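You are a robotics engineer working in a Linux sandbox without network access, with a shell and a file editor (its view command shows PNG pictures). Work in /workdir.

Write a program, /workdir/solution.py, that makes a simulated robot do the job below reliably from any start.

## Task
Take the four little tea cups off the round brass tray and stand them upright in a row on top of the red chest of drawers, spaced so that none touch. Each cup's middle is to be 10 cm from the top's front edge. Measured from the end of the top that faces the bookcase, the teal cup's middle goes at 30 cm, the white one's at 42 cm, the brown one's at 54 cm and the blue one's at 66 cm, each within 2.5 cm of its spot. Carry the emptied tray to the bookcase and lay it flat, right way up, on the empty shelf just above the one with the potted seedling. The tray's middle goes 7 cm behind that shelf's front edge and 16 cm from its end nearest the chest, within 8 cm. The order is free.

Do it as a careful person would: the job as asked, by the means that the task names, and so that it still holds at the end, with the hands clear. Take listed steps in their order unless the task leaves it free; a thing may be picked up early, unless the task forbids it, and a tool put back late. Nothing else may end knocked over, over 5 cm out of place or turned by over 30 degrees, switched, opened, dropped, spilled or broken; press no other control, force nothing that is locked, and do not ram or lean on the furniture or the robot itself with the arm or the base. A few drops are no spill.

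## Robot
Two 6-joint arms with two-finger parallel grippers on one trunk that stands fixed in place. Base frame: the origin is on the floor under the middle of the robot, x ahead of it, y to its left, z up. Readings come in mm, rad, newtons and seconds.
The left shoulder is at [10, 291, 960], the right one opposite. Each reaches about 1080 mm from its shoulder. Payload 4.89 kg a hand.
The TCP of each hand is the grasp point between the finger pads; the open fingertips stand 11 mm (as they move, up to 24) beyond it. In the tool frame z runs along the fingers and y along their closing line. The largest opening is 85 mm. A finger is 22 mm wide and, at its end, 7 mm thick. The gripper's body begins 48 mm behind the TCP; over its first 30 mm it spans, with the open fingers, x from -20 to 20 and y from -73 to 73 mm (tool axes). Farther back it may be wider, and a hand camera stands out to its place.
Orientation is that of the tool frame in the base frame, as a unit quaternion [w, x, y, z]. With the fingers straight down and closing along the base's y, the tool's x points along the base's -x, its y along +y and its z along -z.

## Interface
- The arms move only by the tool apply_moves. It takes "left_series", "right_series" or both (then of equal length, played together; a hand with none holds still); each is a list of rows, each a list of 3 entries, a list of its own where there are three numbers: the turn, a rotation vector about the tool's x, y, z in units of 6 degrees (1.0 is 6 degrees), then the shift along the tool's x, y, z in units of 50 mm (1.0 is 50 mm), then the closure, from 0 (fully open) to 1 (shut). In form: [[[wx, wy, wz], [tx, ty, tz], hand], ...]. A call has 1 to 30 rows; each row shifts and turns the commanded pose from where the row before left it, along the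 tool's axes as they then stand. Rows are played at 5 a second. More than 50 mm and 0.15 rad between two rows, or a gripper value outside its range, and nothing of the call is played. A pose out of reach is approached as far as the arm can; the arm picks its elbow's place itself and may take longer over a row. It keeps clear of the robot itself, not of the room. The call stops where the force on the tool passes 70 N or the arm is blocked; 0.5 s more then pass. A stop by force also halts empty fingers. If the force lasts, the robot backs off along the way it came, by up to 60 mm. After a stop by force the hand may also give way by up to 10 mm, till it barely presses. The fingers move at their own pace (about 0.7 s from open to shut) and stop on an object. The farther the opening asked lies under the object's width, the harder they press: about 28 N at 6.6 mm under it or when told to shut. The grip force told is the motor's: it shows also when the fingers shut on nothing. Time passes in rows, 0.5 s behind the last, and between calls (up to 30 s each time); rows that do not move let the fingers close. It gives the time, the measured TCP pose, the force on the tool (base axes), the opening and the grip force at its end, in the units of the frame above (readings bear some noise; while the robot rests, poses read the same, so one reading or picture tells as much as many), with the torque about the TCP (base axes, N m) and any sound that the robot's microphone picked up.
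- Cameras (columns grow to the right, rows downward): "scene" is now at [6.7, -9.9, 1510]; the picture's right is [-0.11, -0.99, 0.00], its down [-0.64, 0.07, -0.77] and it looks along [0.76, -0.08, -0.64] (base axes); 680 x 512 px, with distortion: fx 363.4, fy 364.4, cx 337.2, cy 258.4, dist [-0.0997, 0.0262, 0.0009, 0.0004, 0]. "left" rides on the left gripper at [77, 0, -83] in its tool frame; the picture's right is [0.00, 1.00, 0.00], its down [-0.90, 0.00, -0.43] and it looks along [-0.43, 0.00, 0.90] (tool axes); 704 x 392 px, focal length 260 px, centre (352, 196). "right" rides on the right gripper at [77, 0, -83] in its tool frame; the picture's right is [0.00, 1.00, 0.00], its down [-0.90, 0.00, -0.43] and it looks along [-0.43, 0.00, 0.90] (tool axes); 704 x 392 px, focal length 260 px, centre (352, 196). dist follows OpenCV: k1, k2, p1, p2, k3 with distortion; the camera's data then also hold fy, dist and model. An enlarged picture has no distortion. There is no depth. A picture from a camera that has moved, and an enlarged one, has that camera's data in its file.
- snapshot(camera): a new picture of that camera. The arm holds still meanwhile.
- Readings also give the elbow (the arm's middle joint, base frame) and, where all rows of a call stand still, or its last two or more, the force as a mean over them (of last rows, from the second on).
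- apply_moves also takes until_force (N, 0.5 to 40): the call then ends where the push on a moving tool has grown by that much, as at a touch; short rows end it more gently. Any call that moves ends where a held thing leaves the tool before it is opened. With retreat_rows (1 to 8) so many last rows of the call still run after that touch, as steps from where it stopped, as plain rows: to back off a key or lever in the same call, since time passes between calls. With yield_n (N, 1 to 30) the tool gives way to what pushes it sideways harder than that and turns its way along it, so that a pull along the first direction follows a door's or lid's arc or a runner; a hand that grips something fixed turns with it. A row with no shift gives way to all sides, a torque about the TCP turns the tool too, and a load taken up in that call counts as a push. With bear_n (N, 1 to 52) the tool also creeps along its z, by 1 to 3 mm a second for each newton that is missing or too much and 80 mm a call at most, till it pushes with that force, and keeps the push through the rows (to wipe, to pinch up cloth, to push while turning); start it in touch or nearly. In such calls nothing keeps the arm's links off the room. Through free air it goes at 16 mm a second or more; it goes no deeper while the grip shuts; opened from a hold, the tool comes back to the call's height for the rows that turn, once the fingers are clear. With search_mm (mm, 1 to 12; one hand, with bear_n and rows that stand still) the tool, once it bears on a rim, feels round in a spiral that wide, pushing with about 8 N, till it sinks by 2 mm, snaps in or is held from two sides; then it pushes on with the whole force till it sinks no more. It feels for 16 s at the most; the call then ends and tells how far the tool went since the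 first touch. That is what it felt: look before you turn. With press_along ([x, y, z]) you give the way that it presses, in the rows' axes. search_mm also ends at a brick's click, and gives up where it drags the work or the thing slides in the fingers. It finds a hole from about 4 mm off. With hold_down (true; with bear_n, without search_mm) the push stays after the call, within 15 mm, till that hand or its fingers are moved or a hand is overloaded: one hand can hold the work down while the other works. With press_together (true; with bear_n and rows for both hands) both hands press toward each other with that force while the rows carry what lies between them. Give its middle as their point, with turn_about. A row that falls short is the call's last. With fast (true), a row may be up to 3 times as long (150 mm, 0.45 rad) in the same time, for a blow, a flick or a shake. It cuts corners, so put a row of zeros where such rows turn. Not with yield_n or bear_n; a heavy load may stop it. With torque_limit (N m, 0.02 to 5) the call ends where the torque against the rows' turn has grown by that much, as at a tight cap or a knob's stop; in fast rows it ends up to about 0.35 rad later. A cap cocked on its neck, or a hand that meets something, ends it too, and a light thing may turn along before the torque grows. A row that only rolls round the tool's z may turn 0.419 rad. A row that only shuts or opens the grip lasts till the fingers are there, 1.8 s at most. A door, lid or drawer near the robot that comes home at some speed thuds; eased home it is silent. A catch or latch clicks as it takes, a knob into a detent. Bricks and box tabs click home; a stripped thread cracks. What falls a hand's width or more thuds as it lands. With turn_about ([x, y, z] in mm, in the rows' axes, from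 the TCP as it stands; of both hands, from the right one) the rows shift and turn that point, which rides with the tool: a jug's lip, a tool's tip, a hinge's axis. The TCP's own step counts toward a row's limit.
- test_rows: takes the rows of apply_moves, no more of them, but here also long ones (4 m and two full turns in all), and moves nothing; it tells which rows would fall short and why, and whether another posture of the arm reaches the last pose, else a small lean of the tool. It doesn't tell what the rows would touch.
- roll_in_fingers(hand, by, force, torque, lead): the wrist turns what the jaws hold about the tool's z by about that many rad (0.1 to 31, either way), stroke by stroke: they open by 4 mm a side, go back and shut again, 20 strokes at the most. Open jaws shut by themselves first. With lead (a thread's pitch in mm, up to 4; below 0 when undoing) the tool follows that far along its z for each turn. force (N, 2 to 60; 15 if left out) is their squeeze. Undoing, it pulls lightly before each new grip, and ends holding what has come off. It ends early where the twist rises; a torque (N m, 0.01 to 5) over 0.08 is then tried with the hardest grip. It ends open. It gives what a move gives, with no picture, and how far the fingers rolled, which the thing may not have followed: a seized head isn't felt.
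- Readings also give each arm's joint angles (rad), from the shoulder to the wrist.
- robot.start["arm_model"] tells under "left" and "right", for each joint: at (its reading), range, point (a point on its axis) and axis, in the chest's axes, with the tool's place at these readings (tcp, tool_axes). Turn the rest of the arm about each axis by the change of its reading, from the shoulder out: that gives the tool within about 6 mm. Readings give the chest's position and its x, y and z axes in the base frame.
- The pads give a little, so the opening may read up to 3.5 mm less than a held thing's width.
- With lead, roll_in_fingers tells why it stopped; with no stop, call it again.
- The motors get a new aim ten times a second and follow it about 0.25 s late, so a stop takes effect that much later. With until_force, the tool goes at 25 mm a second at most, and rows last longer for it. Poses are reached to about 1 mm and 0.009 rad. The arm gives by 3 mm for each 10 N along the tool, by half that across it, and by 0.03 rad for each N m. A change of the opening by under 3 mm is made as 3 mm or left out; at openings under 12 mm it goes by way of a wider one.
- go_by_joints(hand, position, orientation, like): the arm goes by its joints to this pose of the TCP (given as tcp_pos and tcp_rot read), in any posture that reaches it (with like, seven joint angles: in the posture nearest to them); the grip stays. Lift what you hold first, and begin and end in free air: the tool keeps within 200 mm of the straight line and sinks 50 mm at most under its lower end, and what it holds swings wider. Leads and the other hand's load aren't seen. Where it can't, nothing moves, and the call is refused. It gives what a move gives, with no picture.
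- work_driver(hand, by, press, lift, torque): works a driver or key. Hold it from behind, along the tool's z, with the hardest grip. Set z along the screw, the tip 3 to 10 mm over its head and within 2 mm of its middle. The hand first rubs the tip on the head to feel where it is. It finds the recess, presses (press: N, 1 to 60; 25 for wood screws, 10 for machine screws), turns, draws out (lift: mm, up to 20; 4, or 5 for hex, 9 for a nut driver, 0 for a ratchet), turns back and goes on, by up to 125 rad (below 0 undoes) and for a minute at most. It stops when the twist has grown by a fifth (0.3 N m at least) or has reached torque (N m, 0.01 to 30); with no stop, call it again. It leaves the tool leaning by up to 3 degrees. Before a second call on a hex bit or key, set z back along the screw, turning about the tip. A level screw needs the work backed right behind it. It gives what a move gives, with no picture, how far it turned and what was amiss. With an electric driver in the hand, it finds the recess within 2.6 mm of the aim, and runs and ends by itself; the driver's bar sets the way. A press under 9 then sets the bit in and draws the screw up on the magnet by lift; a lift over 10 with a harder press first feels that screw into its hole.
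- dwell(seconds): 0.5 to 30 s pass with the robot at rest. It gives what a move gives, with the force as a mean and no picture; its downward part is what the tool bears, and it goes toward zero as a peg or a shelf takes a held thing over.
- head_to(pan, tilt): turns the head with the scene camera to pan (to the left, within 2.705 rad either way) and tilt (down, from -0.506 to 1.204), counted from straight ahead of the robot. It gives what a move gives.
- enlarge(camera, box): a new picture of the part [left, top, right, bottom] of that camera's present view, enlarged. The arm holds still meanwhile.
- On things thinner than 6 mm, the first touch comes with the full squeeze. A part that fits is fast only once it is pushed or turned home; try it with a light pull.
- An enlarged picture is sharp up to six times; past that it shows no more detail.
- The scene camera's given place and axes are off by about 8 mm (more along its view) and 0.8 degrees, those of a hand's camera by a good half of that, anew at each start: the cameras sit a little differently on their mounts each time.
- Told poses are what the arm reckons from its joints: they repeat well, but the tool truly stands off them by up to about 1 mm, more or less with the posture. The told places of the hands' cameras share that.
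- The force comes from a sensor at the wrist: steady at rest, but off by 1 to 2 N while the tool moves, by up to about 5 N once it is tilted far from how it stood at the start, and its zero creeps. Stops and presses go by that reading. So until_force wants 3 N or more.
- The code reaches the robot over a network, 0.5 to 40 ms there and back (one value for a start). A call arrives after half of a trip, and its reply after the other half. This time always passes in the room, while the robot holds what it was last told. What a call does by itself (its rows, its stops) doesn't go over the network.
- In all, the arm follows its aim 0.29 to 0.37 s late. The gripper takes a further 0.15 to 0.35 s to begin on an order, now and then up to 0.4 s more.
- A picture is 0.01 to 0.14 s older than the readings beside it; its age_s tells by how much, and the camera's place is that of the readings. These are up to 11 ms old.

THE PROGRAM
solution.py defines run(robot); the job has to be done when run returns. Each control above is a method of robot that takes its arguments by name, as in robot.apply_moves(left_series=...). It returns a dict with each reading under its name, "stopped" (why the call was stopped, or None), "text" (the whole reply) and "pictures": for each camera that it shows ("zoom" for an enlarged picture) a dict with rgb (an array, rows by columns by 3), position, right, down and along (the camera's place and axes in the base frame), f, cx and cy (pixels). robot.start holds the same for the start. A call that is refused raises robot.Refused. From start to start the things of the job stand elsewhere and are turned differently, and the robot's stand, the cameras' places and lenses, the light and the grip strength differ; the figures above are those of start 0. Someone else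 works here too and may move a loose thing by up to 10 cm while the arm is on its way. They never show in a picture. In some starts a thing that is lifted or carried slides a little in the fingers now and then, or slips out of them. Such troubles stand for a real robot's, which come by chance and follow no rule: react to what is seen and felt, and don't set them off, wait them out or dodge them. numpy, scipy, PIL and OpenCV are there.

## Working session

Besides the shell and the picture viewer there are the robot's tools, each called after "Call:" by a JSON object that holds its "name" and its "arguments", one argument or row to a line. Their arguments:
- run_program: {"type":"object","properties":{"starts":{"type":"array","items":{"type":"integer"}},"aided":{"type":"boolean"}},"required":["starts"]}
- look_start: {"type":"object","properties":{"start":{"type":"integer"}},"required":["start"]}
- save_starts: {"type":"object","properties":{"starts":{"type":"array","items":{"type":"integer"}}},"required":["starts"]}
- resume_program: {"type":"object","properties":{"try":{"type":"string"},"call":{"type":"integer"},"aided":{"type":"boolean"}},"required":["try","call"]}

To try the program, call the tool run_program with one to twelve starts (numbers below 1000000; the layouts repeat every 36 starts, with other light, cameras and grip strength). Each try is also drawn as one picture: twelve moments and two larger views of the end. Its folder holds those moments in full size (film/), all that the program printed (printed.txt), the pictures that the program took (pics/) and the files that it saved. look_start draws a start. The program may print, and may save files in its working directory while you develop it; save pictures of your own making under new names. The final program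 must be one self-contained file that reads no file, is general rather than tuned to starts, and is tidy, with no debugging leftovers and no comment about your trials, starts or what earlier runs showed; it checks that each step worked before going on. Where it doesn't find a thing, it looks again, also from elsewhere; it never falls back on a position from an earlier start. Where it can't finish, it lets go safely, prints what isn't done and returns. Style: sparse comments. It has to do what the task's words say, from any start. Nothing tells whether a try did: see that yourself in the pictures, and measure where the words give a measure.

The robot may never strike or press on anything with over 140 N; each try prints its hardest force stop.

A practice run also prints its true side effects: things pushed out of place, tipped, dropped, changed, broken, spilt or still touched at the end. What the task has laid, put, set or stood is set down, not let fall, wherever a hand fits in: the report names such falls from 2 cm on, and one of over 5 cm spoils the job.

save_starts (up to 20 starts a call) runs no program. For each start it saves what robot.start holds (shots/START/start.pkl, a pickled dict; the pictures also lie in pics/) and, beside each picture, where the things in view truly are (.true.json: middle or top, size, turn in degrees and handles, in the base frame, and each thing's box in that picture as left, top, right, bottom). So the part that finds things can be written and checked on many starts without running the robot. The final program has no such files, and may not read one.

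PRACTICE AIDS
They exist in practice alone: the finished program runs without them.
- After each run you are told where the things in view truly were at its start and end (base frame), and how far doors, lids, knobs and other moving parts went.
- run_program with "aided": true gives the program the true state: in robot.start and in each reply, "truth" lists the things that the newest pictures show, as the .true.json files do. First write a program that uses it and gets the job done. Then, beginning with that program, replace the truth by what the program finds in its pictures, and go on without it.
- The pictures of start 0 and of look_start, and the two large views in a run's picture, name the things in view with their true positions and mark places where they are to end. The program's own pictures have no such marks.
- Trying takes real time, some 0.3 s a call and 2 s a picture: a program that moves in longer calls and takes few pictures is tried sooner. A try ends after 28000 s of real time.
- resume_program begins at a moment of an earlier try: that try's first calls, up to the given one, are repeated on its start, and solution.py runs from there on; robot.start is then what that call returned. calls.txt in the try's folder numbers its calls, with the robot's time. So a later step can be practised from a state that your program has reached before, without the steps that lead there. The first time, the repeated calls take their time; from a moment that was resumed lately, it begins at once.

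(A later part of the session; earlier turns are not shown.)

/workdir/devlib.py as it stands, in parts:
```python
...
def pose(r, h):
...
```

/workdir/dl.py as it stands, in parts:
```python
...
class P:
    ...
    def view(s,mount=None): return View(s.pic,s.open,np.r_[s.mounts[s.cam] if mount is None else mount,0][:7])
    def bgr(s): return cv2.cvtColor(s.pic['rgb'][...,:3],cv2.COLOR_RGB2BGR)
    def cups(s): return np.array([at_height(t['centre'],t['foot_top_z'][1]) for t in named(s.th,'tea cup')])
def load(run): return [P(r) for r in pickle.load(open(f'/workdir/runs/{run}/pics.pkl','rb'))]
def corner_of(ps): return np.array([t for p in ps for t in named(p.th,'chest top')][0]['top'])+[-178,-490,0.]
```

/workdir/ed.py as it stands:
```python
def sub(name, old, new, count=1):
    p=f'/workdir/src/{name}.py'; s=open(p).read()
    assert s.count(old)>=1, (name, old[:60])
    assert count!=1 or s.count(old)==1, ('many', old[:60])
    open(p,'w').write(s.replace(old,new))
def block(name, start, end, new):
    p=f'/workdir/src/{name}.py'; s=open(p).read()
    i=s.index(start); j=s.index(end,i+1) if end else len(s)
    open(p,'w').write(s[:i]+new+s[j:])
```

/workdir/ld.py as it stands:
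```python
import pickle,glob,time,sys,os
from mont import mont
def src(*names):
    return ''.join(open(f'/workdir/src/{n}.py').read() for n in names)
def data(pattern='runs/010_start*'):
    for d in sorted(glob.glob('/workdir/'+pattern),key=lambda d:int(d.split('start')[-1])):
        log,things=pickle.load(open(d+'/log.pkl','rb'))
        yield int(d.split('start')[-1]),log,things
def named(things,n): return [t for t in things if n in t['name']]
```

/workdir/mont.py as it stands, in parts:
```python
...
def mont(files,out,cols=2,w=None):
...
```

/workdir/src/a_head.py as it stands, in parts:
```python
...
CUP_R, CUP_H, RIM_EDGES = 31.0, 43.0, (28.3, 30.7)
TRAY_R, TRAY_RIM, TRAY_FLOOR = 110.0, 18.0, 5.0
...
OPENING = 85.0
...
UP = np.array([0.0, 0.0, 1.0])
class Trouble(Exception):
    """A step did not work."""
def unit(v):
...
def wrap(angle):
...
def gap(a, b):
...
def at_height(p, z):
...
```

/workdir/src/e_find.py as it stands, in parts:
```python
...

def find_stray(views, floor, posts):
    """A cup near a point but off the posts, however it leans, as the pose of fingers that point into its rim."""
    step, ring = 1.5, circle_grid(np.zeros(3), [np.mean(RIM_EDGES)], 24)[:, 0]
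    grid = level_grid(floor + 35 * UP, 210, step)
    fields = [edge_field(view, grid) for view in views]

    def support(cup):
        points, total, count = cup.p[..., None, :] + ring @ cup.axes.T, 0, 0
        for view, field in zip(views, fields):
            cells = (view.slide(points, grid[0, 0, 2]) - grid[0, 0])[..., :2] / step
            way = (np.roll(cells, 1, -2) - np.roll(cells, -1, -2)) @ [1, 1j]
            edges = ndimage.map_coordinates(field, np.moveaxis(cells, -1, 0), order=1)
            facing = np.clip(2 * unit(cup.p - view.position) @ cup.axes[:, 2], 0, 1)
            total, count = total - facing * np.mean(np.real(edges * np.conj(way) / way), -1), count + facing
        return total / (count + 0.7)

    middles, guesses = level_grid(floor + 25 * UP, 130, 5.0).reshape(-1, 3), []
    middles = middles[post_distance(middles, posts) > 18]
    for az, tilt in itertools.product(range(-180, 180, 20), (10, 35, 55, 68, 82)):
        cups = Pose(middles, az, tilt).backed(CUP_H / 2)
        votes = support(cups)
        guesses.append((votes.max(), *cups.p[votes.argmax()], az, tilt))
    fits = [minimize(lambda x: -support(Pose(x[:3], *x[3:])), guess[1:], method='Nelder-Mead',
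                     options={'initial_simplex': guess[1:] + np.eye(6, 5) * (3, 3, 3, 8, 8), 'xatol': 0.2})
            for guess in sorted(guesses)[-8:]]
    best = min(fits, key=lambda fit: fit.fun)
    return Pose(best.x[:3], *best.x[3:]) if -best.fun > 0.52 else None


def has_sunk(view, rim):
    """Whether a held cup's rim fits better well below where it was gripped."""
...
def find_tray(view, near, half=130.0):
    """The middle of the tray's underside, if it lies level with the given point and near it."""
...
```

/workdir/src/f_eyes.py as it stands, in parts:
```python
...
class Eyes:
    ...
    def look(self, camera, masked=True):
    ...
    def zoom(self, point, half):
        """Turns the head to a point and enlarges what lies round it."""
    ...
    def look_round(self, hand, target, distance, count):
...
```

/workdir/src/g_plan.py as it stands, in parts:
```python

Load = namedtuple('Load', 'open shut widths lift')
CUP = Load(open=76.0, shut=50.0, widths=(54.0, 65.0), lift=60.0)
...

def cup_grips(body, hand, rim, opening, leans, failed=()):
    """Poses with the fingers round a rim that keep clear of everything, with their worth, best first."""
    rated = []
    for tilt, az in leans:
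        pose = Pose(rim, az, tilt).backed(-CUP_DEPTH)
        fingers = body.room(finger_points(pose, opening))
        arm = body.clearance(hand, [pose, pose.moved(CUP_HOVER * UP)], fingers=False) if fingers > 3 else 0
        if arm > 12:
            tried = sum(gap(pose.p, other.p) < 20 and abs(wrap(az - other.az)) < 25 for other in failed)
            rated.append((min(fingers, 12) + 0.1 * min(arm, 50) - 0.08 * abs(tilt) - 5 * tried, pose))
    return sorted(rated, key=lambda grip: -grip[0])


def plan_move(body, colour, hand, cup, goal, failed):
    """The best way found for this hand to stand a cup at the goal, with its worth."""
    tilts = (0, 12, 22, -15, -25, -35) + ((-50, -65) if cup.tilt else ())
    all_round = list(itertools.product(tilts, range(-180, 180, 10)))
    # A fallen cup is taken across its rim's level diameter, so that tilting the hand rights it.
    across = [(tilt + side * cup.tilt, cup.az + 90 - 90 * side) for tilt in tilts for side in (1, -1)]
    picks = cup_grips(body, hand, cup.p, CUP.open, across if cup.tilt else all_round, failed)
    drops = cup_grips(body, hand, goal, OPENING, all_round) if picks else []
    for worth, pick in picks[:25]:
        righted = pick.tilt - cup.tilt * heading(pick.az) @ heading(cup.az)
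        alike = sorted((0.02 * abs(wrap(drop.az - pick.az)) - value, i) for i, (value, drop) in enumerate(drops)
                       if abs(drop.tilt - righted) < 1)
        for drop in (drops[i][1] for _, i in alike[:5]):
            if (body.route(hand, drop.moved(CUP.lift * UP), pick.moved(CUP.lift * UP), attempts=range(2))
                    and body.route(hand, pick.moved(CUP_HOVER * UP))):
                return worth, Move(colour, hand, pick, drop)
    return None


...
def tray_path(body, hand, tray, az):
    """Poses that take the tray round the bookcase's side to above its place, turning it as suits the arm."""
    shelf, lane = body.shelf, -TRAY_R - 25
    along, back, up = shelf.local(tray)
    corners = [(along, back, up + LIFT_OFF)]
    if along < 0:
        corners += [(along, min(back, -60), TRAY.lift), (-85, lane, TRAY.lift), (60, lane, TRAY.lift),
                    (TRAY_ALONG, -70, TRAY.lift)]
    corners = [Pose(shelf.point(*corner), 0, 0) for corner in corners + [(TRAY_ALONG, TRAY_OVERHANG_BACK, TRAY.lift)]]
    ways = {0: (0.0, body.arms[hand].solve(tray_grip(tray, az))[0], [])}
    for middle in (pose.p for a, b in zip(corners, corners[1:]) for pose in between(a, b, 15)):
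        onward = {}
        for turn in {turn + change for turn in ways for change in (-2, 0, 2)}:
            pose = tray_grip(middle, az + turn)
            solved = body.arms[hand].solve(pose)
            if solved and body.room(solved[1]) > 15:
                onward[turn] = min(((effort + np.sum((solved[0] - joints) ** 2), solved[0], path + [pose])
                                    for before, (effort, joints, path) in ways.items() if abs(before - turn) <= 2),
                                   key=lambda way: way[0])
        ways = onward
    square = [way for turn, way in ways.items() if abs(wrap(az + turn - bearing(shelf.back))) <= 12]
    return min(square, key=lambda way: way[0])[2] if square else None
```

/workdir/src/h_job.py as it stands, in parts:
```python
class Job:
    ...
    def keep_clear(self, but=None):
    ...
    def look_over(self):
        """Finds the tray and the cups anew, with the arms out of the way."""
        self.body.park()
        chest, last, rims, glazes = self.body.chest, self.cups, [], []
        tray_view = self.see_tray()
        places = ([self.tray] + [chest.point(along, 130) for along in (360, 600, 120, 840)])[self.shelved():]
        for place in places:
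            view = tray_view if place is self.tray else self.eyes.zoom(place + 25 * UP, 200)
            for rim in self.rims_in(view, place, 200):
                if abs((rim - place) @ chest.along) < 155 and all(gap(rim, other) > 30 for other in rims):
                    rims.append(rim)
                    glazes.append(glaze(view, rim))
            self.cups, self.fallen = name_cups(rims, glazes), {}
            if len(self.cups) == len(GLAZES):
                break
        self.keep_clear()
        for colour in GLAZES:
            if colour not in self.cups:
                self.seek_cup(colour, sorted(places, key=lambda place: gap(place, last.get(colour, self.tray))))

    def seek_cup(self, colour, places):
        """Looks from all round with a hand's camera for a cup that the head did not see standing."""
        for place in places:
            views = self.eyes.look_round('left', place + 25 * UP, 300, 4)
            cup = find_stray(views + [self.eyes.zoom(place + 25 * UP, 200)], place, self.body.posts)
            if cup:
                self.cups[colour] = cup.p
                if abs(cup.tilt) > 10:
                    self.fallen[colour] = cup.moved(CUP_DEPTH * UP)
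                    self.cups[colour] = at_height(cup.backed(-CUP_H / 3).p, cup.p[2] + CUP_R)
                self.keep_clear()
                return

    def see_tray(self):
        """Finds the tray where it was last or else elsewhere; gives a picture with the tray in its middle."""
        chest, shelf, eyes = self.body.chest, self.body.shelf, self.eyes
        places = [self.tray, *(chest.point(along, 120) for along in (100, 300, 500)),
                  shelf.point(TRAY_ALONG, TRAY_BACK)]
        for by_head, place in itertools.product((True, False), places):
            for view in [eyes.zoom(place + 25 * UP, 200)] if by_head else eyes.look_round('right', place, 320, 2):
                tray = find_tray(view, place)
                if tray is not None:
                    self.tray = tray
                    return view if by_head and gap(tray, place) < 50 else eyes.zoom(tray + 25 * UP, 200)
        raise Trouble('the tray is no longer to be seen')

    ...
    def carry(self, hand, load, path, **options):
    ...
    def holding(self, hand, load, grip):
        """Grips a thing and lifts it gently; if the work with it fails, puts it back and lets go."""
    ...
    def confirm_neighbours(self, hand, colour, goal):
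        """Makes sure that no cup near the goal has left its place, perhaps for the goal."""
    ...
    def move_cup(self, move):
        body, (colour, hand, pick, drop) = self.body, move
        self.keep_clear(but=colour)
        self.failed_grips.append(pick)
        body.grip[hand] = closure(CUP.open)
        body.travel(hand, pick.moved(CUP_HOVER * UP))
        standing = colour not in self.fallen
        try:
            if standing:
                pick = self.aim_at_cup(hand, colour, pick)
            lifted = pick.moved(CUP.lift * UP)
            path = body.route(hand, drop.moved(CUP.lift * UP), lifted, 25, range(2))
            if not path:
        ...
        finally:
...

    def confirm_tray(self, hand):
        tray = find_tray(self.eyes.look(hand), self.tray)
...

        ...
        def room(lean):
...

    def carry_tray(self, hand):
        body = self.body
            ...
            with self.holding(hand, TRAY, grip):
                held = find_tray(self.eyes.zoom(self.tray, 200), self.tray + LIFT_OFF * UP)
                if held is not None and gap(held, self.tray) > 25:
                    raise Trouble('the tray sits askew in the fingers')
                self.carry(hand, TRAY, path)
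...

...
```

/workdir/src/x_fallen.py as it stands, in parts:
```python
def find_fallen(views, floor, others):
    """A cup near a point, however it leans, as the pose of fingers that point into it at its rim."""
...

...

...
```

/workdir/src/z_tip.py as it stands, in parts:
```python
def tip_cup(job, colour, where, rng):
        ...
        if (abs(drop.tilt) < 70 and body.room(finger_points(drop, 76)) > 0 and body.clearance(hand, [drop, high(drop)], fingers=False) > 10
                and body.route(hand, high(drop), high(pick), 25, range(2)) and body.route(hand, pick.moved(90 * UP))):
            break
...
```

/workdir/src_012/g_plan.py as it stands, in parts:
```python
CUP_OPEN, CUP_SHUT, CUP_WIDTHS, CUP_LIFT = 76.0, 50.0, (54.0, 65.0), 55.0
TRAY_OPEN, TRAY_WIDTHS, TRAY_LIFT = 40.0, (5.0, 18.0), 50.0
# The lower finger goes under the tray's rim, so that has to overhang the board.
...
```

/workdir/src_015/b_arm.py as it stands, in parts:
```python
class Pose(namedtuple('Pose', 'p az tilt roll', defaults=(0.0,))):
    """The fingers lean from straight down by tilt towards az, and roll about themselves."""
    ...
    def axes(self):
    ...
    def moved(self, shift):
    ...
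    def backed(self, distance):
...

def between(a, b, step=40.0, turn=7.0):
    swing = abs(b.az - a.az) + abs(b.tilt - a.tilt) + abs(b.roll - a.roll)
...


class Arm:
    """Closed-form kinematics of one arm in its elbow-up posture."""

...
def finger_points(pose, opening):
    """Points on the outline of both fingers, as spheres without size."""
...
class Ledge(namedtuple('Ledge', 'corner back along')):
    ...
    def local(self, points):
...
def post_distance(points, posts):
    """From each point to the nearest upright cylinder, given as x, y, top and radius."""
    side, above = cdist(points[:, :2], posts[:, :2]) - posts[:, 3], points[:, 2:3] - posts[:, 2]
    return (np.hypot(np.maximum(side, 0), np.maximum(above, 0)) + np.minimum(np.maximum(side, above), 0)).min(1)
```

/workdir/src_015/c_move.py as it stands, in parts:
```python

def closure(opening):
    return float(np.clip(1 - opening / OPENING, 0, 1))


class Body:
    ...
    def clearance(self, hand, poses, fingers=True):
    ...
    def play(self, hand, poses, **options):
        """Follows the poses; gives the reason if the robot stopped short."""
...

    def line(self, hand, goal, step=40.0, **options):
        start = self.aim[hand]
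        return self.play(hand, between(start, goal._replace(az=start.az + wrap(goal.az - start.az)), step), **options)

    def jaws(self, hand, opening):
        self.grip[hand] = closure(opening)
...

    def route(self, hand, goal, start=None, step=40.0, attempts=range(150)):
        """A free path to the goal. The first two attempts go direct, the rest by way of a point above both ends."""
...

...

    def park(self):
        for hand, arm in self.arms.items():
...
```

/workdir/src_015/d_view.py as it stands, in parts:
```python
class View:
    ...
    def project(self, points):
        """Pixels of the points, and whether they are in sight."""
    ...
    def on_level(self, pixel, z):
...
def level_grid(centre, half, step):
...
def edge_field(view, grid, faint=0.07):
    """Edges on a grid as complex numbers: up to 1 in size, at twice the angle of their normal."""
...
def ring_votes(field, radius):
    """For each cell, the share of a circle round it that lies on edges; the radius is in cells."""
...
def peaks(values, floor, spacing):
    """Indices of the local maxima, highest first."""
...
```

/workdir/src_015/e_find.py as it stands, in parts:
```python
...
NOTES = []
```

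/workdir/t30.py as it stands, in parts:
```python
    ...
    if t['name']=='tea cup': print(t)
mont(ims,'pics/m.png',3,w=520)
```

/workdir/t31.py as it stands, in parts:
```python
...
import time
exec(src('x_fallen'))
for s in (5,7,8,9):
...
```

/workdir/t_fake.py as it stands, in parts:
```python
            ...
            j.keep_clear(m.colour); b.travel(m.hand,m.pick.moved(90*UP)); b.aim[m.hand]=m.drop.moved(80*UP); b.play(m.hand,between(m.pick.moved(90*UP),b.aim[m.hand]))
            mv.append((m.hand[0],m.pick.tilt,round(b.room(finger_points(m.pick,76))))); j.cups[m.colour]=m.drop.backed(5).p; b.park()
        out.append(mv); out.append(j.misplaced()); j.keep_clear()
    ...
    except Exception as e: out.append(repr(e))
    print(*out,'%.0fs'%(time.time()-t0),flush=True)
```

```bash
cd /workdir && cat > t33.py <<'EOF'
from dl import *
exec(src('x_fallen').replace('find_fallen','ff')); NOTES=[]
ps=load('019_start17')
i=[k for k,p in enumerate(ps) if p.n==274][0]
c=corner_of(ps); oth=np.array([[737,420,993,31],[736,299,993,31],[734,182,993,31.]])
ims=[]
for k,pl in ((0,np.array([705,-120,950.])),(5,c+[130,120,0]),(10,c+[130,360,0])):
    g=ps[i+k:i+k+5]
    print([p.n for p in g],pl,g[-1].view().on_level(g[-1].view().middle,975))
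    cup,sc=ff([p.view() for p in g],pl,oth); print(cup,sc,np.array(NOTES[-1])*100)
ims=[p.bgr() for p in ps[i+10:i+15]]
q=load('019_start20'); ims.append([p for p in q if 'carry_tray' in p.who and p.cam=='scene'][0].bgr())
mont([m[:392] if m.shape[0]<400 else m for m in ims],'pics/m.png',3,w=500)
EOF
python3 t33.py
```

```text
[274, 276, 278, 280, 283] [ 705. -120.  950.] [ 680.2 -141.4  975. ]
Pose(p=array([786.7, -62. , 975.2]), az=np.float64(-138.04674136560664), tilt=np.float64(64.86916302718652), roll=0.0) 0.3873717327751194 [30. 35. 35. 33. 39. 38.]
[285, 287, 289, 291, 294] [ 769. -120.  950.] [ 742.7 -142.6  975. ]
Pose(p=array([ 808.3, -108.7,  961. ]), az=np.float64(-160.39726390830856), tilt=np.float64(61.03547989974287), roll=0.0) 0.41554357968000777 [31. 35. 36. 42. 38. 40.]
[296, 298, 300, 302, 305] [769. 120. 950.] [746.2 121.1 975. ]
Pose(p=array([752.3,  28.7, 982.7]), az=np.float64(-37.60820781757035), tilt=np.float64(69.46067964602187), roll=0.0) 0.44399377751318336 [43. 37. 42. 44. 44. 44.]
```

View /workdir/pics/m.png

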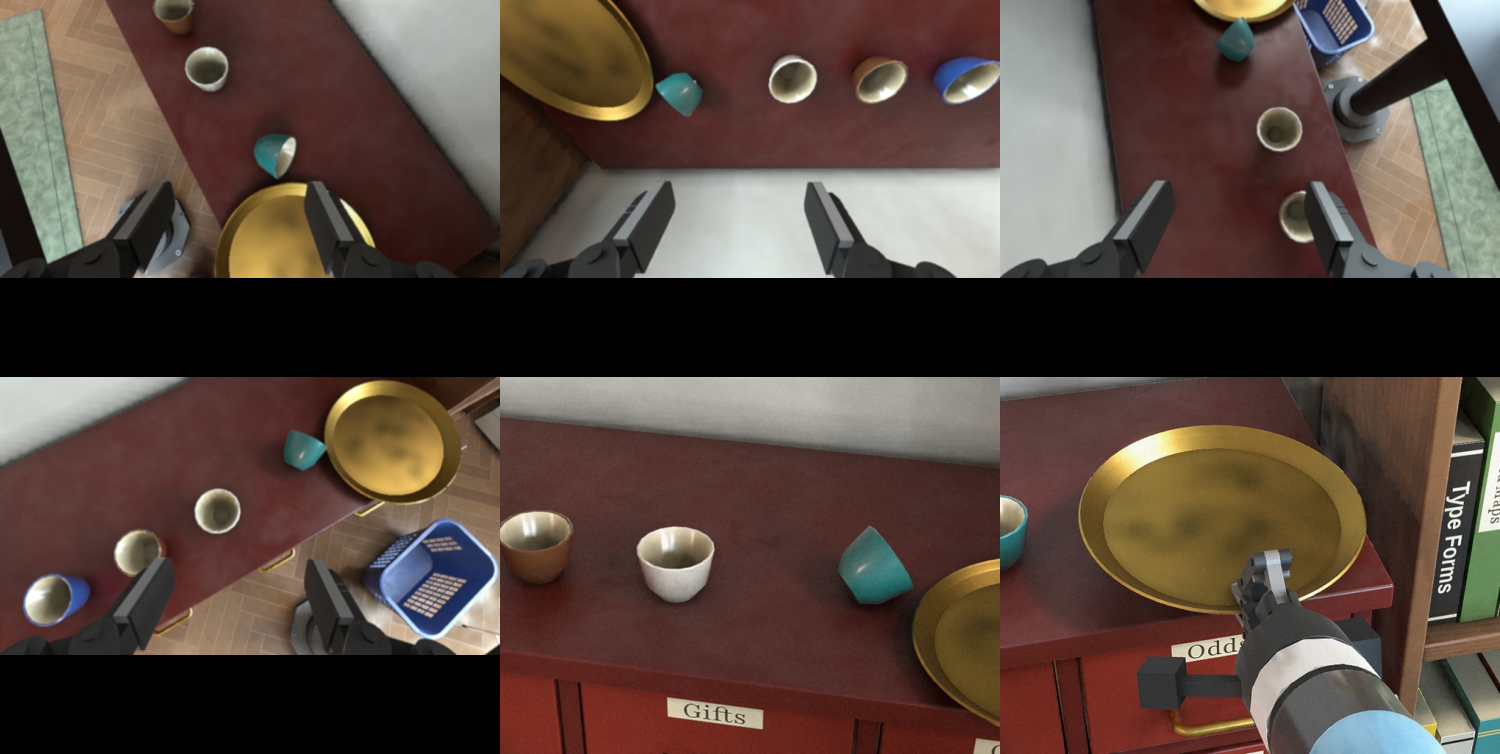

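```bash
cd /workdir && cat > t34.py <<'EOF'
from dl import *
for s in (18,19,20,22,24):
    q=load(f'019_start{s}')
    for p in [p for p in q if 'carry_tray' in p.who and p.cam=='scene']:
        t=named(p.th,'tray')[0]; v=p.view(); near=np.array(t['centre'])-9*UP
        grid=level_grid(near+TRAY_RIM*UP,250,2.0); f=edge_field(v,grid); votes=ring_votes(f,55.)
        print(s,t['centre'],t['tilt'],t['foot_top_z'],[(tuple((grid[c]-near)[:2].astype(int).tolist()),round(float(votes[c]),2)) for c in peaks(votes,0.1,7)[:4]])
    for p in [p for p in q if 'see_tray' in p.who and p.cam=='scene'][-4:]:
        t=named(p.th,'tray')[0]; v=p.view(); near=np.array(t['centre'])-9*UP
        grid=level_grid(near+TRAY_RIM*UP,250,2.0); f=edge_field(v,grid); votes=ring_votes(f,55.)
        print('    rest',t['centre'],[(tuple((grid[c]-near)[:2].astype(int).tolist()),round(float(votes[c]),2)) for c in peaks(votes,0.1,7)[:3]])
EOF
python3 t34.py
```

```text
18 [645.0, -122.0, 982.0] 0 [972.0, 993.0] [((-2, 0), 0.72), ((-16, 24), 0.27), ((-24, -18), 0.25), ((-28, -34), 0.2)]
    rest [657.0, -120.0, 959.0] [((-2, 0), 0.68), ((-28, -14), 0.27), ((-52, -8), 0.18)]
    rest [657.0, -120.0, 959.0] [((-2, 2), 0.78), ((-32, -8), 0.28), ((-24, 22), 0.26)]
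    rest [646.0, -120.0, 959.0] [((-2, 0), 0.78), ((-14, 22), 0.3), ((-34, -8), 0.27)]
    rest [723.0, -469.0, 1149.0] [((-2, 2), 0.77), ((-44, 16), 0.19), ((52, 0), 0.17)]
19 [644.0, -191.0, 985.0] 2 [969.0, 1001.0] [((2, 0), 0.67), ((-28, -12), 0.34), ((-16, 24), 0.27), ((-54, -8), 0.19)]
    rest [670.0, -190.0, 959.0] [((0, 2), 0.79), ((-24, -18), 0.29), ((-36, 4), 0.28)]
    rest [670.0, -190.0, 959.0] [((0, 2), 0.79), ((-14, 24), 0.32), ((-18, -24), 0.29)]
    rest [645.0, -191.0, 959.0] [((0, 2), 0.77), ((-6, -18), 0.33), ((-30, -8), 0.28)]
    rest [724.0, -520.0, 1149.0] [((2, 2), 0.77), ((-4, 32), 0.33), ((-38, 26), 0.2)]
20 [696.0, -170.0, 992.0] 5 [969.0, 1015.0] [((12, 2), 0.45), ((-6, 0), 0.37), ((-16, -16), 0.3), ((-36, -30), 0.2)]
20 [695.0, -170.0, 994.0] 6 [969.0, 1018.0] [((14, 0), 0.44), ((-8, 0), 0.36), ((-16, -16), 0.31), ((-20, -8), 0.3)]
20 [695.0, -169.0, 993.0] 6 [969.0, 1016.0] [((14, 0), 0.45), ((-6, 0), 0.36), ((-16, -16), 0.31), ((-36, -30), 0.21)]
20 [693.0, -171.0, 995.0] 7 [970.0, 1021.0] [((18, 0), 0.42), ((-16, -2), 0.36), ((-14, -16), 0.33), ((-38, -28), 0.23)]
    rest [696.0, -169.0, 959.0] [((2, 0), 0.77), ((-18, 22), 0.26), ((-20, -18), 0.26)]
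    rest [695.0, -169.0, 959.0] [((2, 0), 0.77), ((-16, 22), 0.27), ((-20, -18), 0.27)]
    rest [696.0, -170.0, 959.0] [((0, 0), 0.8), ((-18, 22), 0.27), ((-22, -18), 0.27)]
    rest [775.0, -522.0, 1149.0] [((2, 0), 0.78), ((-14, 22), 0.35), ((-42, 18), 0.22)]
22 [648.0, -25.0, 992.0] 6 [968.0, 1017.0] [((10, 2), 0.47), ((-4, 0), 0.41), ((-12, -20), 0.38), ((-20, -8), 0.35)]
22 [647.0, -25.0, 994.0] 7 [967.0, 1022.0] [((12, 2), 0.44), ((-12, -20), 0.41), ((-20, -8), 0.39), ((-10, -2), 0.37)]
    rest [672.0, -23.0, 959.0] [((-2, 0), 0.8), ((-22, -22), 0.33), ((-20, 20), 0.31)]
    rest [649.0, -22.0, 959.0] [((-2, 0), 0.78), ((-20, -22), 0.3), ((-16, 20), 0.29)]
    rest [649.0, -23.0, 959.0] [((-2, 0), 0.78), ((-16, 20), 0.29), ((-22, -22), 0.29)]
    rest [722.0, -366.0, 1149.0] [((-4, 2), 0.75), ((-8, 28), 0.34), ((50, 16), 0.18)]
24 [642.0, -119.0, 982.0] 1 [970.0, 994.0] [((-4, 0), 0.71), ((-16, 22), 0.27), ((-32, -16), 0.25), ((-38, -2), 0.23)]
    rest [657.0, -120.0, 959.0] [((-2, 0), 0.8), ((-26, -18), 0.26), ((-24, 22), 0.22)]
    rest [657.0, -120.0, 959.0] [((-2, 0), 0.8), ((-34, -8), 0.28), ((-26, -20), 0.28)]
    rest [642.0, -120.0, 959.0] [((-2, 0), 0.78), ((-12, -20), 0.29), ((-12, 22), 0.29)]
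    rest [727.0, -471.0, 1149.0] [((-4, 2), 0.75), ((-16, 20), 0.36), ((-46, 14), 0.22)]
```

```bash
cd /workdir && python3 - <<'EOF'
from ed import *
block('b_arm','def between','class Arm','''def blend(a, b, share):
    return Pose(*(u + (v - u) * share for u, v in zip(a, b)))


def between(a, b, step=40.0, turn=7.0):
    swing = abs(b.az - a.az) + abs(b.tilt - a.tilt) + abs(b.roll - a.roll)
    n = max(1, int(np.ceil(max(np.linalg.norm(b.p - a.p) / step, swing / turn))))
    return [blend(a, b, i / n) for i in range(1, n + 1)]


def through(corners, step=40.0):
    return [pose for a, b in zip(corners, corners[1:]) for pose in between(a, b, step)]


def both_ways_round(start, goal):
    turn = wrap(goal.az - start.az)
    return [goal._replace(az=start.az + swing) for swing in (turn, turn - np.copysign(360, turn))]


''')
block('c_move','    def line(','    def jaws','''    def line(self, hand, goal, step=40.0, **options):
        return self.play(hand, between(self.aim[hand], both_ways_round(self.aim[hand], goal)[0], step), **options)

''')
block('c_move','    def route(','    def park','''    def is_clear(self, hand, path, margin):
        """Whether a path keeps the margin, or about as much of it as its ends do."""
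        ends = min(self.clearance(hand, [path[0]]), self.clearance(hand, [path[-1]]))
        return self.clearance(hand, path) > np.clip(ends - 3, -20, margin)

    def route(self, hand, goal, first=0):
        """A free path to the goal. The first two attempts go direct, the rest by way of a point above both ends."""
        start, chance = self.aim[hand], np.random.default_rng(first)
        for attempt in range(first, first + 150):
            end = both_ways_round(start, goal)[attempt % 2]
            corners = [start, end]
            if attempt > 1:
                spread, (p, az, tilt, roll) = min(1.0, attempt / 40), blend(start, end, 0.5)
                p = at_height(p, max(start.p[2], end.p[2])) + spread * chance.uniform((-250, -200, 0), (80, 200, 150))
                az, tilt = az + spread * chance.uniform(-50, 50), tilt * (1 - spread * chance.uniform())
                corners.insert(1, Pose(p, az, tilt, roll))
            if self.is_clear(hand, [start] + through(corners), 20):
                return through(corners)
        return None

    def travel(self, hand, goal):
        for first in (0, 30, 60):
            path = self.route(hand, goal, first)
            if path and not self.play(hand, path):
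                return
        raise Trouble(f'the {hand} hand found no way to {np.round(goal.p)}')

''')
block('g_plan',"Load = namedtuple","def cup_grips",'''Load = namedtuple('Load', 'open shut widths')
CUP = Load(open=76.0, shut=50.0, widths=(54.0, 65.0))
TRAY = Load(open=40.0, shut=0.0, widths=(5.0, 18.0))
LIFT_OFF, TRAY_LIFT, CUP_HOVER, CUP_DEPTH = 25.0, 50.0, 90.0, 5.0
# Ways to carry a cup, best first: how high, and how far behind the front edge.
CUP_WAYS = ((35, 110), (35, 180), (60, 100), (60, 50))
# The lower finger goes under the tray's rim, so that has to overhang the board.
TRAY_PINCH_R, TRAY_OVERHANG_BACK = 98.0, 58.0
SHELF_HEADROOM = 240.0

Move = namedtuple('Move', 'colour hand pick drop')


''')
sub('g_plan','TRAY.lift','TRAY_LIFT',0)
sub('h_job','TRAY.lift','TRAY_LIFT',0)
sub('g_plan',"for middle in (pose.p for a, b in zip(corners, corners[1:]) for pose in between(a, b, 15)):","for middle in (pose.p for pose in through(corners, 15)):")
sub('g_plan','def plan_move(','''def cup_path(body, hand, pick, drop):
    """Poses from above one grip to above the other; a cup goes low where it can pass beside the others."""
    chest, share = body.chest, 70 / max(gap(pick.p, drop.p), 175)
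    for (lift, lane), end in itertools.product(CUP_WAYS, both_ways_round(pick, drop)):
        first, *turns, last = (blend(pick, end, part).moved(lift * UP) for part in (0, share, 1 - share, 1))
        turns = [pose.moved((lane - chest.local(pose.p)[1]) * chest.back) for pose in turns]
        path = [first] + through([first, *turns, last], 22)
        feet = np.array([pose.backed(CUP_DEPTH).p - CUP_H * UP for pose in path])
        passes = pick.tilt == drop.tilt and post_distance(feet, body.posts).min() > CUP_R + 5
        if (passes or lift > CUP_H) and body.is_clear(hand, path, 8):
            return path
    return None


def plan_move(''')
sub('g_plan','''            if (body.route(hand, drop.moved(CUP.lift * UP), pick.moved(CUP.lift * UP), attempts=range(2))
                    and body.route(hand, pick.moved(CUP_HOVER * UP))):
                return worth, Move(colour, hand, pick, drop)
''','''            path = cup_path(body, hand, pick, drop)
            if path and body.route(hand, pick.moved(CUP_HOVER * UP)):
                return worth - 0.12 * (path[0].p - pick.p)[2], Move(colour, hand, pick, drop)
''')
sub('c_move','''    side, above = cdist''','''    side, above = cdist''')
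sub('c_move',".min(1)\n\n\ndef closure",".min(1)\n\n\ndef closure")
block('h_job',"            lifted = pick.moved(CUP.lift","    def confirm_tray",'''            path = cup_path(body, hand, pick, drop)
            if not path:
                raise Trouble(f'there is no free way for the {colour} cup')
            body.line(hand, pick.moved(30 * UP))
            with self.holding(hand, CUP, pick):
                self.carry(hand, CUP, between(body.aim[hand], path[0], 8))
                if standing and has_sunk(self.eyes.look(hand, masked=False), path[0].backed(CUP_DEPTH).p):
                    raise Trouble(f'the {colour} cup slid down in the fingers')
                self.carry(hand, CUP, path[1:])
                self.confirm_neighbours(hand, colour, drop.backed(CUP_DEPTH).p)
                self.carry(hand, CUP, between(path[-1], path[-1]._replace(p=drop.p + 12 * UP), 5), until_force=4)
                body.line(hand, drop.moved(-14 * UP), 2.5, until_force=4)
            body.jaws(hand, OPENING)
            self.failed_grips.clear()
        finally:
            self.cups[colour] = at_height(body.aim[hand].p, self.cups[colour][2])
            body.line(hand, body.aim[hand]._replace(p=at_height(body.aim[hand].p, pick.p[2] + 80)), 20)

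''')
sub('h_job',"self.seek_cup(colour, sorted(places, key=lambda place: gap(place, last.get(colour, self.tray))))","self.seek_cup(colour, [last.get(colour, places[0])] + places)")
block('h_job','    def seek_cup','    def see_tray','''    def seek_cup(self, colour, places):
        """Looks with a hand's camera for a cup that the head did not see standing: round a place, then a guess."""
        level = self.body.chest.corner[2] + 27
        for place in places:
            views = []
            for _ in range(2):
                place = at_height(place, level)
                views += self.eyes.look_round('left', place, 300, 4) + [self.eyes.zoom(place, 200)]
                cup, support = find_stray(views, place, self.body.posts)
                if support > 0.52:
                    self.cups[colour] = cup.p
                    if abs(cup.tilt) > 10:
                        self.fallen[colour] = cup.moved(CUP_DEPTH * UP)
                        self.cups[colour] = at_height(cup.backed(-CUP_H / 3).p, cup.p[2] + CUP_R)
                    self.keep_clear()
                    return
                place = cup.p

''')
sub('e_find','''def find_stray(views, floor, posts):
    """A cup near a point but off the posts, however it leans, as the pose of fingers that point into its rim."""''','''def find_stray(views, near, posts):
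    """The likeliest cup near a point, however it leans: the pose that points into its rim, and its share of edges."""''')
sub('e_find','level_grid(floor + 35 * UP, 210, step)','level_grid(near + 8 * UP, 210, step)')
sub('e_find','level_grid(floor + 25 * UP, 130, 5.0)','level_grid(near, 130, 5.0)')
sub('e_find','facing = np.clip(2 * unit(cup.p - view.position) @ cup.axes[:, 2], 0, 1)','facing = np.clip(2 * unit(cup.p - view.position) @ cup.axes[:, 2], 0, 1) * view.project(cup.p)[1]')
sub('e_find','return Pose(best.x[:3], *best.x[3:]) if -best.fun > 0.52 else None','return Pose(best.x[:3], *best.x[3:]), -best.fun')
sub('h_job','''                held = find_tray(self.eyes.zoom(self.tray, 200), self.tray + LIFT_OFF * UP)
                if held is not None and gap(held, self.tray) > 25:
''','''                view = self.eyes.zoom(self.tray, 200)
                held = find_tray(view, self.tray + LIFT_OFF * UP)
                if held is not None and abs((held - self.tray) @ view.axes[:, 0]) > 30:
''')
s=open('src/z_tip.py').read()
s=s.replace("body.route(hand, high(drop), high(pick), 25, range(2)) and","body.is_clear(hand, [high(pick)] + between(high(pick), high(drop), 25), 15) and").replace("body.route(hand, high(drop), high(pick), 25, range(2))","between(high(pick), high(drop), 25)")
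open('src/z_tip.py','w').write(s)
s=open('t_fake.py').read()
s=s.replace("mv.append((m.hand[0],m.pick.tilt,round(b.room(finger_points(m.pick,76)))))","cp=cup_path(b,m.hand,m.pick,m.drop); mv.append((m.hand[0]+m.colour[:2],m.pick.tilt,round(b.room(finger_points(m.pick,76))),round((cp[0].p-m.pick.p)[2]),round(b.chest.local(cp[len(cp)//2].p)[1]),len(cp)))")
s=s.replace("print(*out,","print(out[0],*out[6:8],*[o for o in out if isinstance(o,str)],")
open('t_fake.py','w').write(s)
EOF
cat > t35.py <<'EOF'
from dl import *
ps=load('019_start17')
i=[k for k,p in enumerate(ps) if p.n==274][0]
c=corner_of(ps); oth=np.array([[737,420,993,31],[736,299,993,31],[734,182,993,31.]])
for ks,pl in (((0,),[705,-120]),((5,),[769,-120]),((10,),[769,120]),((10,5),[752,28]),((10,0,5),[752,28])):
    g=[p for k in ks for p in ps[i+k:i+k+5]]
    print(ks,*find_stray([p.view() for p in g],at_height(pl,977),oth))
EOF
python3 t35.py; (python3 t_fake.py $(seq 0 17) > f1.txt &  python3 t_fake.py $(seq 18 35) > f2.txt; wait); cat f1.txt f2.txt | tr -d "'" | sed 's/, / /g' | cut -c1-150
```

```text
0 [ 639. -240.] [(165 -35) (-75 20) (0 20) (75 -35) (120 -20)] 2 5 [5 -25 -5] [(l 0 20) (l 0 28) (l 0 28) (l 12 26)] [] 72 21 (-28 0 -12 28.0) 80.0 5s
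1 [ 589. -290.] [(165 -35) (-75 20) (0 20) (75 -35) (120 -20)] 2 5 [5 -25 -5] [(l 0 22) (l 0 28) (l 22 19) (l 12 26)] [] 70 21 (-30 0 -12 28.0) 80.0 6
2 [ 639. -290.] 5 2 5 [5 -25 -5] [(l 12 17) (l 0 28) (l -25 25) (l 12 26)] [] 70 21 (-30 0 -12 28.0) 80.0 5s
3 [ 589. -240.] 5 2 5 [5 -25 25] [(l 12 12) (l 0 28) (l 12 25) (l 0 28)] [] 70 21 (-30 0 -12 28.0) 80.0 6s
4 [ 589. -290.] 5 2 5 [5 -25 -5] [(l 0 20) (l 0 28) (l 0 28) (l 12 26)] [] 72 21 (-30 0 -12 28.0) 80.0 6s
5 [ 589. -140.] 5 2 5 [5 -25 -20] [(l 0 15) (l 0 28) (l 12 20) (l 12 26)] [] 70 21 (-24 8 -12 28.0) 80.0 6s
6 [ 689. -240.] 5 2 5 [5 -25 10] [(l 12 15) (l -15 26) (l -35 12) (l -35 21)] [] 70 21 (-24 0 -12 28.0) 80.0 5s
7 [ 689. -190.] 5 2 5 [5 -25 10] [(l -15 17) (l 0 28) (l -25 16) (l 12 26)] [] 70 21 (-24 0 -12 28.0) 80.0 5s
8 [ 589. -190.] 5 2 5 [5 -25 25] [(l 0 20) (l 0 28) (l 0 28) (l 0 28)] [] 72 21 (-28 2 -12 28.0) 80.0 6s
9 [ 639. -190.] 5 2 5 [5 -25 10] [(l 12 12) (l 0 28) (l -15 24) (l 0 28)] [] 70 21 (-26 0 -12 28.0) 80.0 6s
10 [ 589. -290.] 5 2 5 [5 -25 -5] [(l 12 17) (l 0 28) (l -25 22) (l 22 25)] [] 70 21 (-30 0 -12 28.0) 80.0 7s
11 [ 589. -340.] 5 2 5 [5 -25 25] [(l 12 12) (l 0 28) (l 12 16) (l 22 25)] [] 72 21 (-30 0 -12 28.0) 80.0 7s
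12 [ 639. -240.] 5 2 5 [5 -25 -5] [(l 12 17) (l 22 18) (l 12 14) (l -35 25)] [] 70 21 (-28 0 -12 28.0) 80.0 6s
13 [ 639. -340.] 5 1 5 [5 -25 -5] [(l -35 13) (l -15 26) (l -35 8) (l -35 25)] [] 70 21 (-30 0 -12 28.0) 80.0 5s
14 [ 639. -340.] 5 2 5 [5 -25 -5] [(l 22 15) (l -15 26) (l -35 7) (r -35 25)] [] 70 21 (-30 0 -12 28.0) 80.0 5s
15 [ 639. -190.] 5 2 5 [5 -25 10] [(l 0 20) (l 0 28) (l 0 28) (l 12 26)] [] 72 21 (-26 0 -12 28.0) 80.0 5s
16 [ 589. -340.] 5 2 5 [5 -25 25] [(l 12 13) (l 12 26) (l -35 25) (l -15 26)] [] 70 21 (-30 0 -12 28.0) 80.0 7s
17 [ 639. -240.] 5 2 5 [5 -25 -5] [(l 0 20) (l 0 28) (l 0 28) (l 12 26)] [] 72 21 (-28 0 -12 28.0) 80.0 5s
18 [ 589. -240.] 5 2 5 [5 -25 25] [(l 0 20) (l 0 28) (l 0 28) (l 12 26)] [] 72 21 (-30 0 -12 28.0) 80.0 6s
19 [ 589. -290.] 5 2 5 [5 -25 -5] [(l 12 16) (l 0 25) (l 22 13) (l 12 26)] [] 70 21 (-30 0 -12 28.0) 80.0 6s
20 [ 639. -290.] 5 2 5 [5 -25 -5] [(l -15 16) (l 12 26) (l 12 16) (l -35 25)] [] 71 21 (-30 0 -12 28.0) 80.0 6s
21 [ 589. -240.] 5 2 5 [5 -25 25] [(l 0 17) (l 0 25) (l 12 16) (l -15 26)] [] 71 21 (-30 0 -12 28.0) 80.0 6s
22 [ 589. -140.] 5 2 5 [5 -25 -20] [(l 0 20) (l 0 28) (l 0 28) (l 0 28)] [] 70 21 (-24 8 -12 28.0) 80.0 6s
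23 [ 589. -190.] 5 2 5 [5 -25 25] [(l 0 17) (l 0 28) (l -15 26) (l 12 26)] [] 70 21 (-28 2 -12 28.0) 80.0 7s
24 [ 589. -240.] 5 2 5 [5 -25 25] [(l 0 20) (l 0 28) (l 0 28) (l 12 26)] [] 72 21 (-30 0 -12 28.0) 80.0 6s
25 [ 589. -240.] 5 2 5 [5 -25 25] [(l 12 17) (l 0 27) (l 12 15) (l -15 26)] [] 70 21 (-30 0 -12 28.0) 80.0 5s
26 [ 639. -240.] 5 2 5 [5 -25 -5] [(l 0 20) (l 0 28) (l 0 28) (l 12 26)] [] 72 21 (-28 0 -12 28.0) 80.0 5s
27 [ 589. -190.] 5 2 5 [5 -25 25] [(l 0 12) (l 0 28) (l -15 26) (l 0 28)] [] 70 21 (-28 2 -12 28.0) 80.0 6s
28 [ 639. -190.] 5 2 5 [5 -25 10] [(l 0 20) (l 0 28) (l 12 17) (l -15 26)] [] 70 21 (-26 0 -12 28.0) 80.0 6s
29 [ 639. -290.] 5 2 5 [5 -25 -5] [(l 12 15) (l 0 28) (l 12 13) (l 22 25)] [] 70 21 (-30 0 -12 28.0) 80.0 6s
30 [ 589. -140.] 5 2 5 [5 -25 -20] [(l 0 20) (l 0 26) (l 12 17) (l 0 28)] [] 70 21 (-24 8 -12 28.0) 80.0 6s
31 [ 589. -190.] 5 2 5 [5 -25 25] [(l 0 16) (l 0 28) (l 0 23) (l 12 26)] [] 70 21 (-28 2 -12 28.0) 80.0 6s
32 [ 639. -290.] 5 2 5 [5 -25 -5] [(l 22 16) (l 12 26) (l 22 18) (l -35 25)] [] 70 21 (-30 0 -12 28.0) 80.0 5s
33 [ 689. -240.] 5 2 5 [5 -25 10] [(l 12 17) (l -25 21) (l -15 26) (l -35 25)] [] 70 21 (-24 0 -12 28.0) 80.0 5s
34 [ 639. -340.] 5 1 5 [5 -25 -5] [(l 22 13) (l 12 26) (l -35 7) (l -35 25)] [] 70 21 (-30 0 -12 28.0) 80.0 6s
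35 [ 639. -290.] 5 2 5 [5 -25 -5] [(l 12 19) (l 22 20) (l -15 26) (l -35 25)] [] 70 21 (-30 0 -12 28.0) 80.0 5sTraceback (most recent call last):
  File "<stdin>", line 93, in <module>
  File "/workdir/ed.py", line 3, in sub
    assert s.count(old)>=1, (name, old[:60])
           ^^^^^^^^^^^^^^^
AssertionError: ('c_move', '    side, above = cdist')
Traceback (most recent call last):
  File "/workdir/t35.py", line 7, in <module>
    print(ks,*find_stray([p.view() for p in g],at_height(pl,977),oth))
    ~~~~~^^^^^^^^^^^^^^^^^^^^^^^^^^^^^^^^^^^^^^^^^^^^^^^^^^^^^^^^^^^^^
TypeError: Value after * must be an iterable, not NoneType
```

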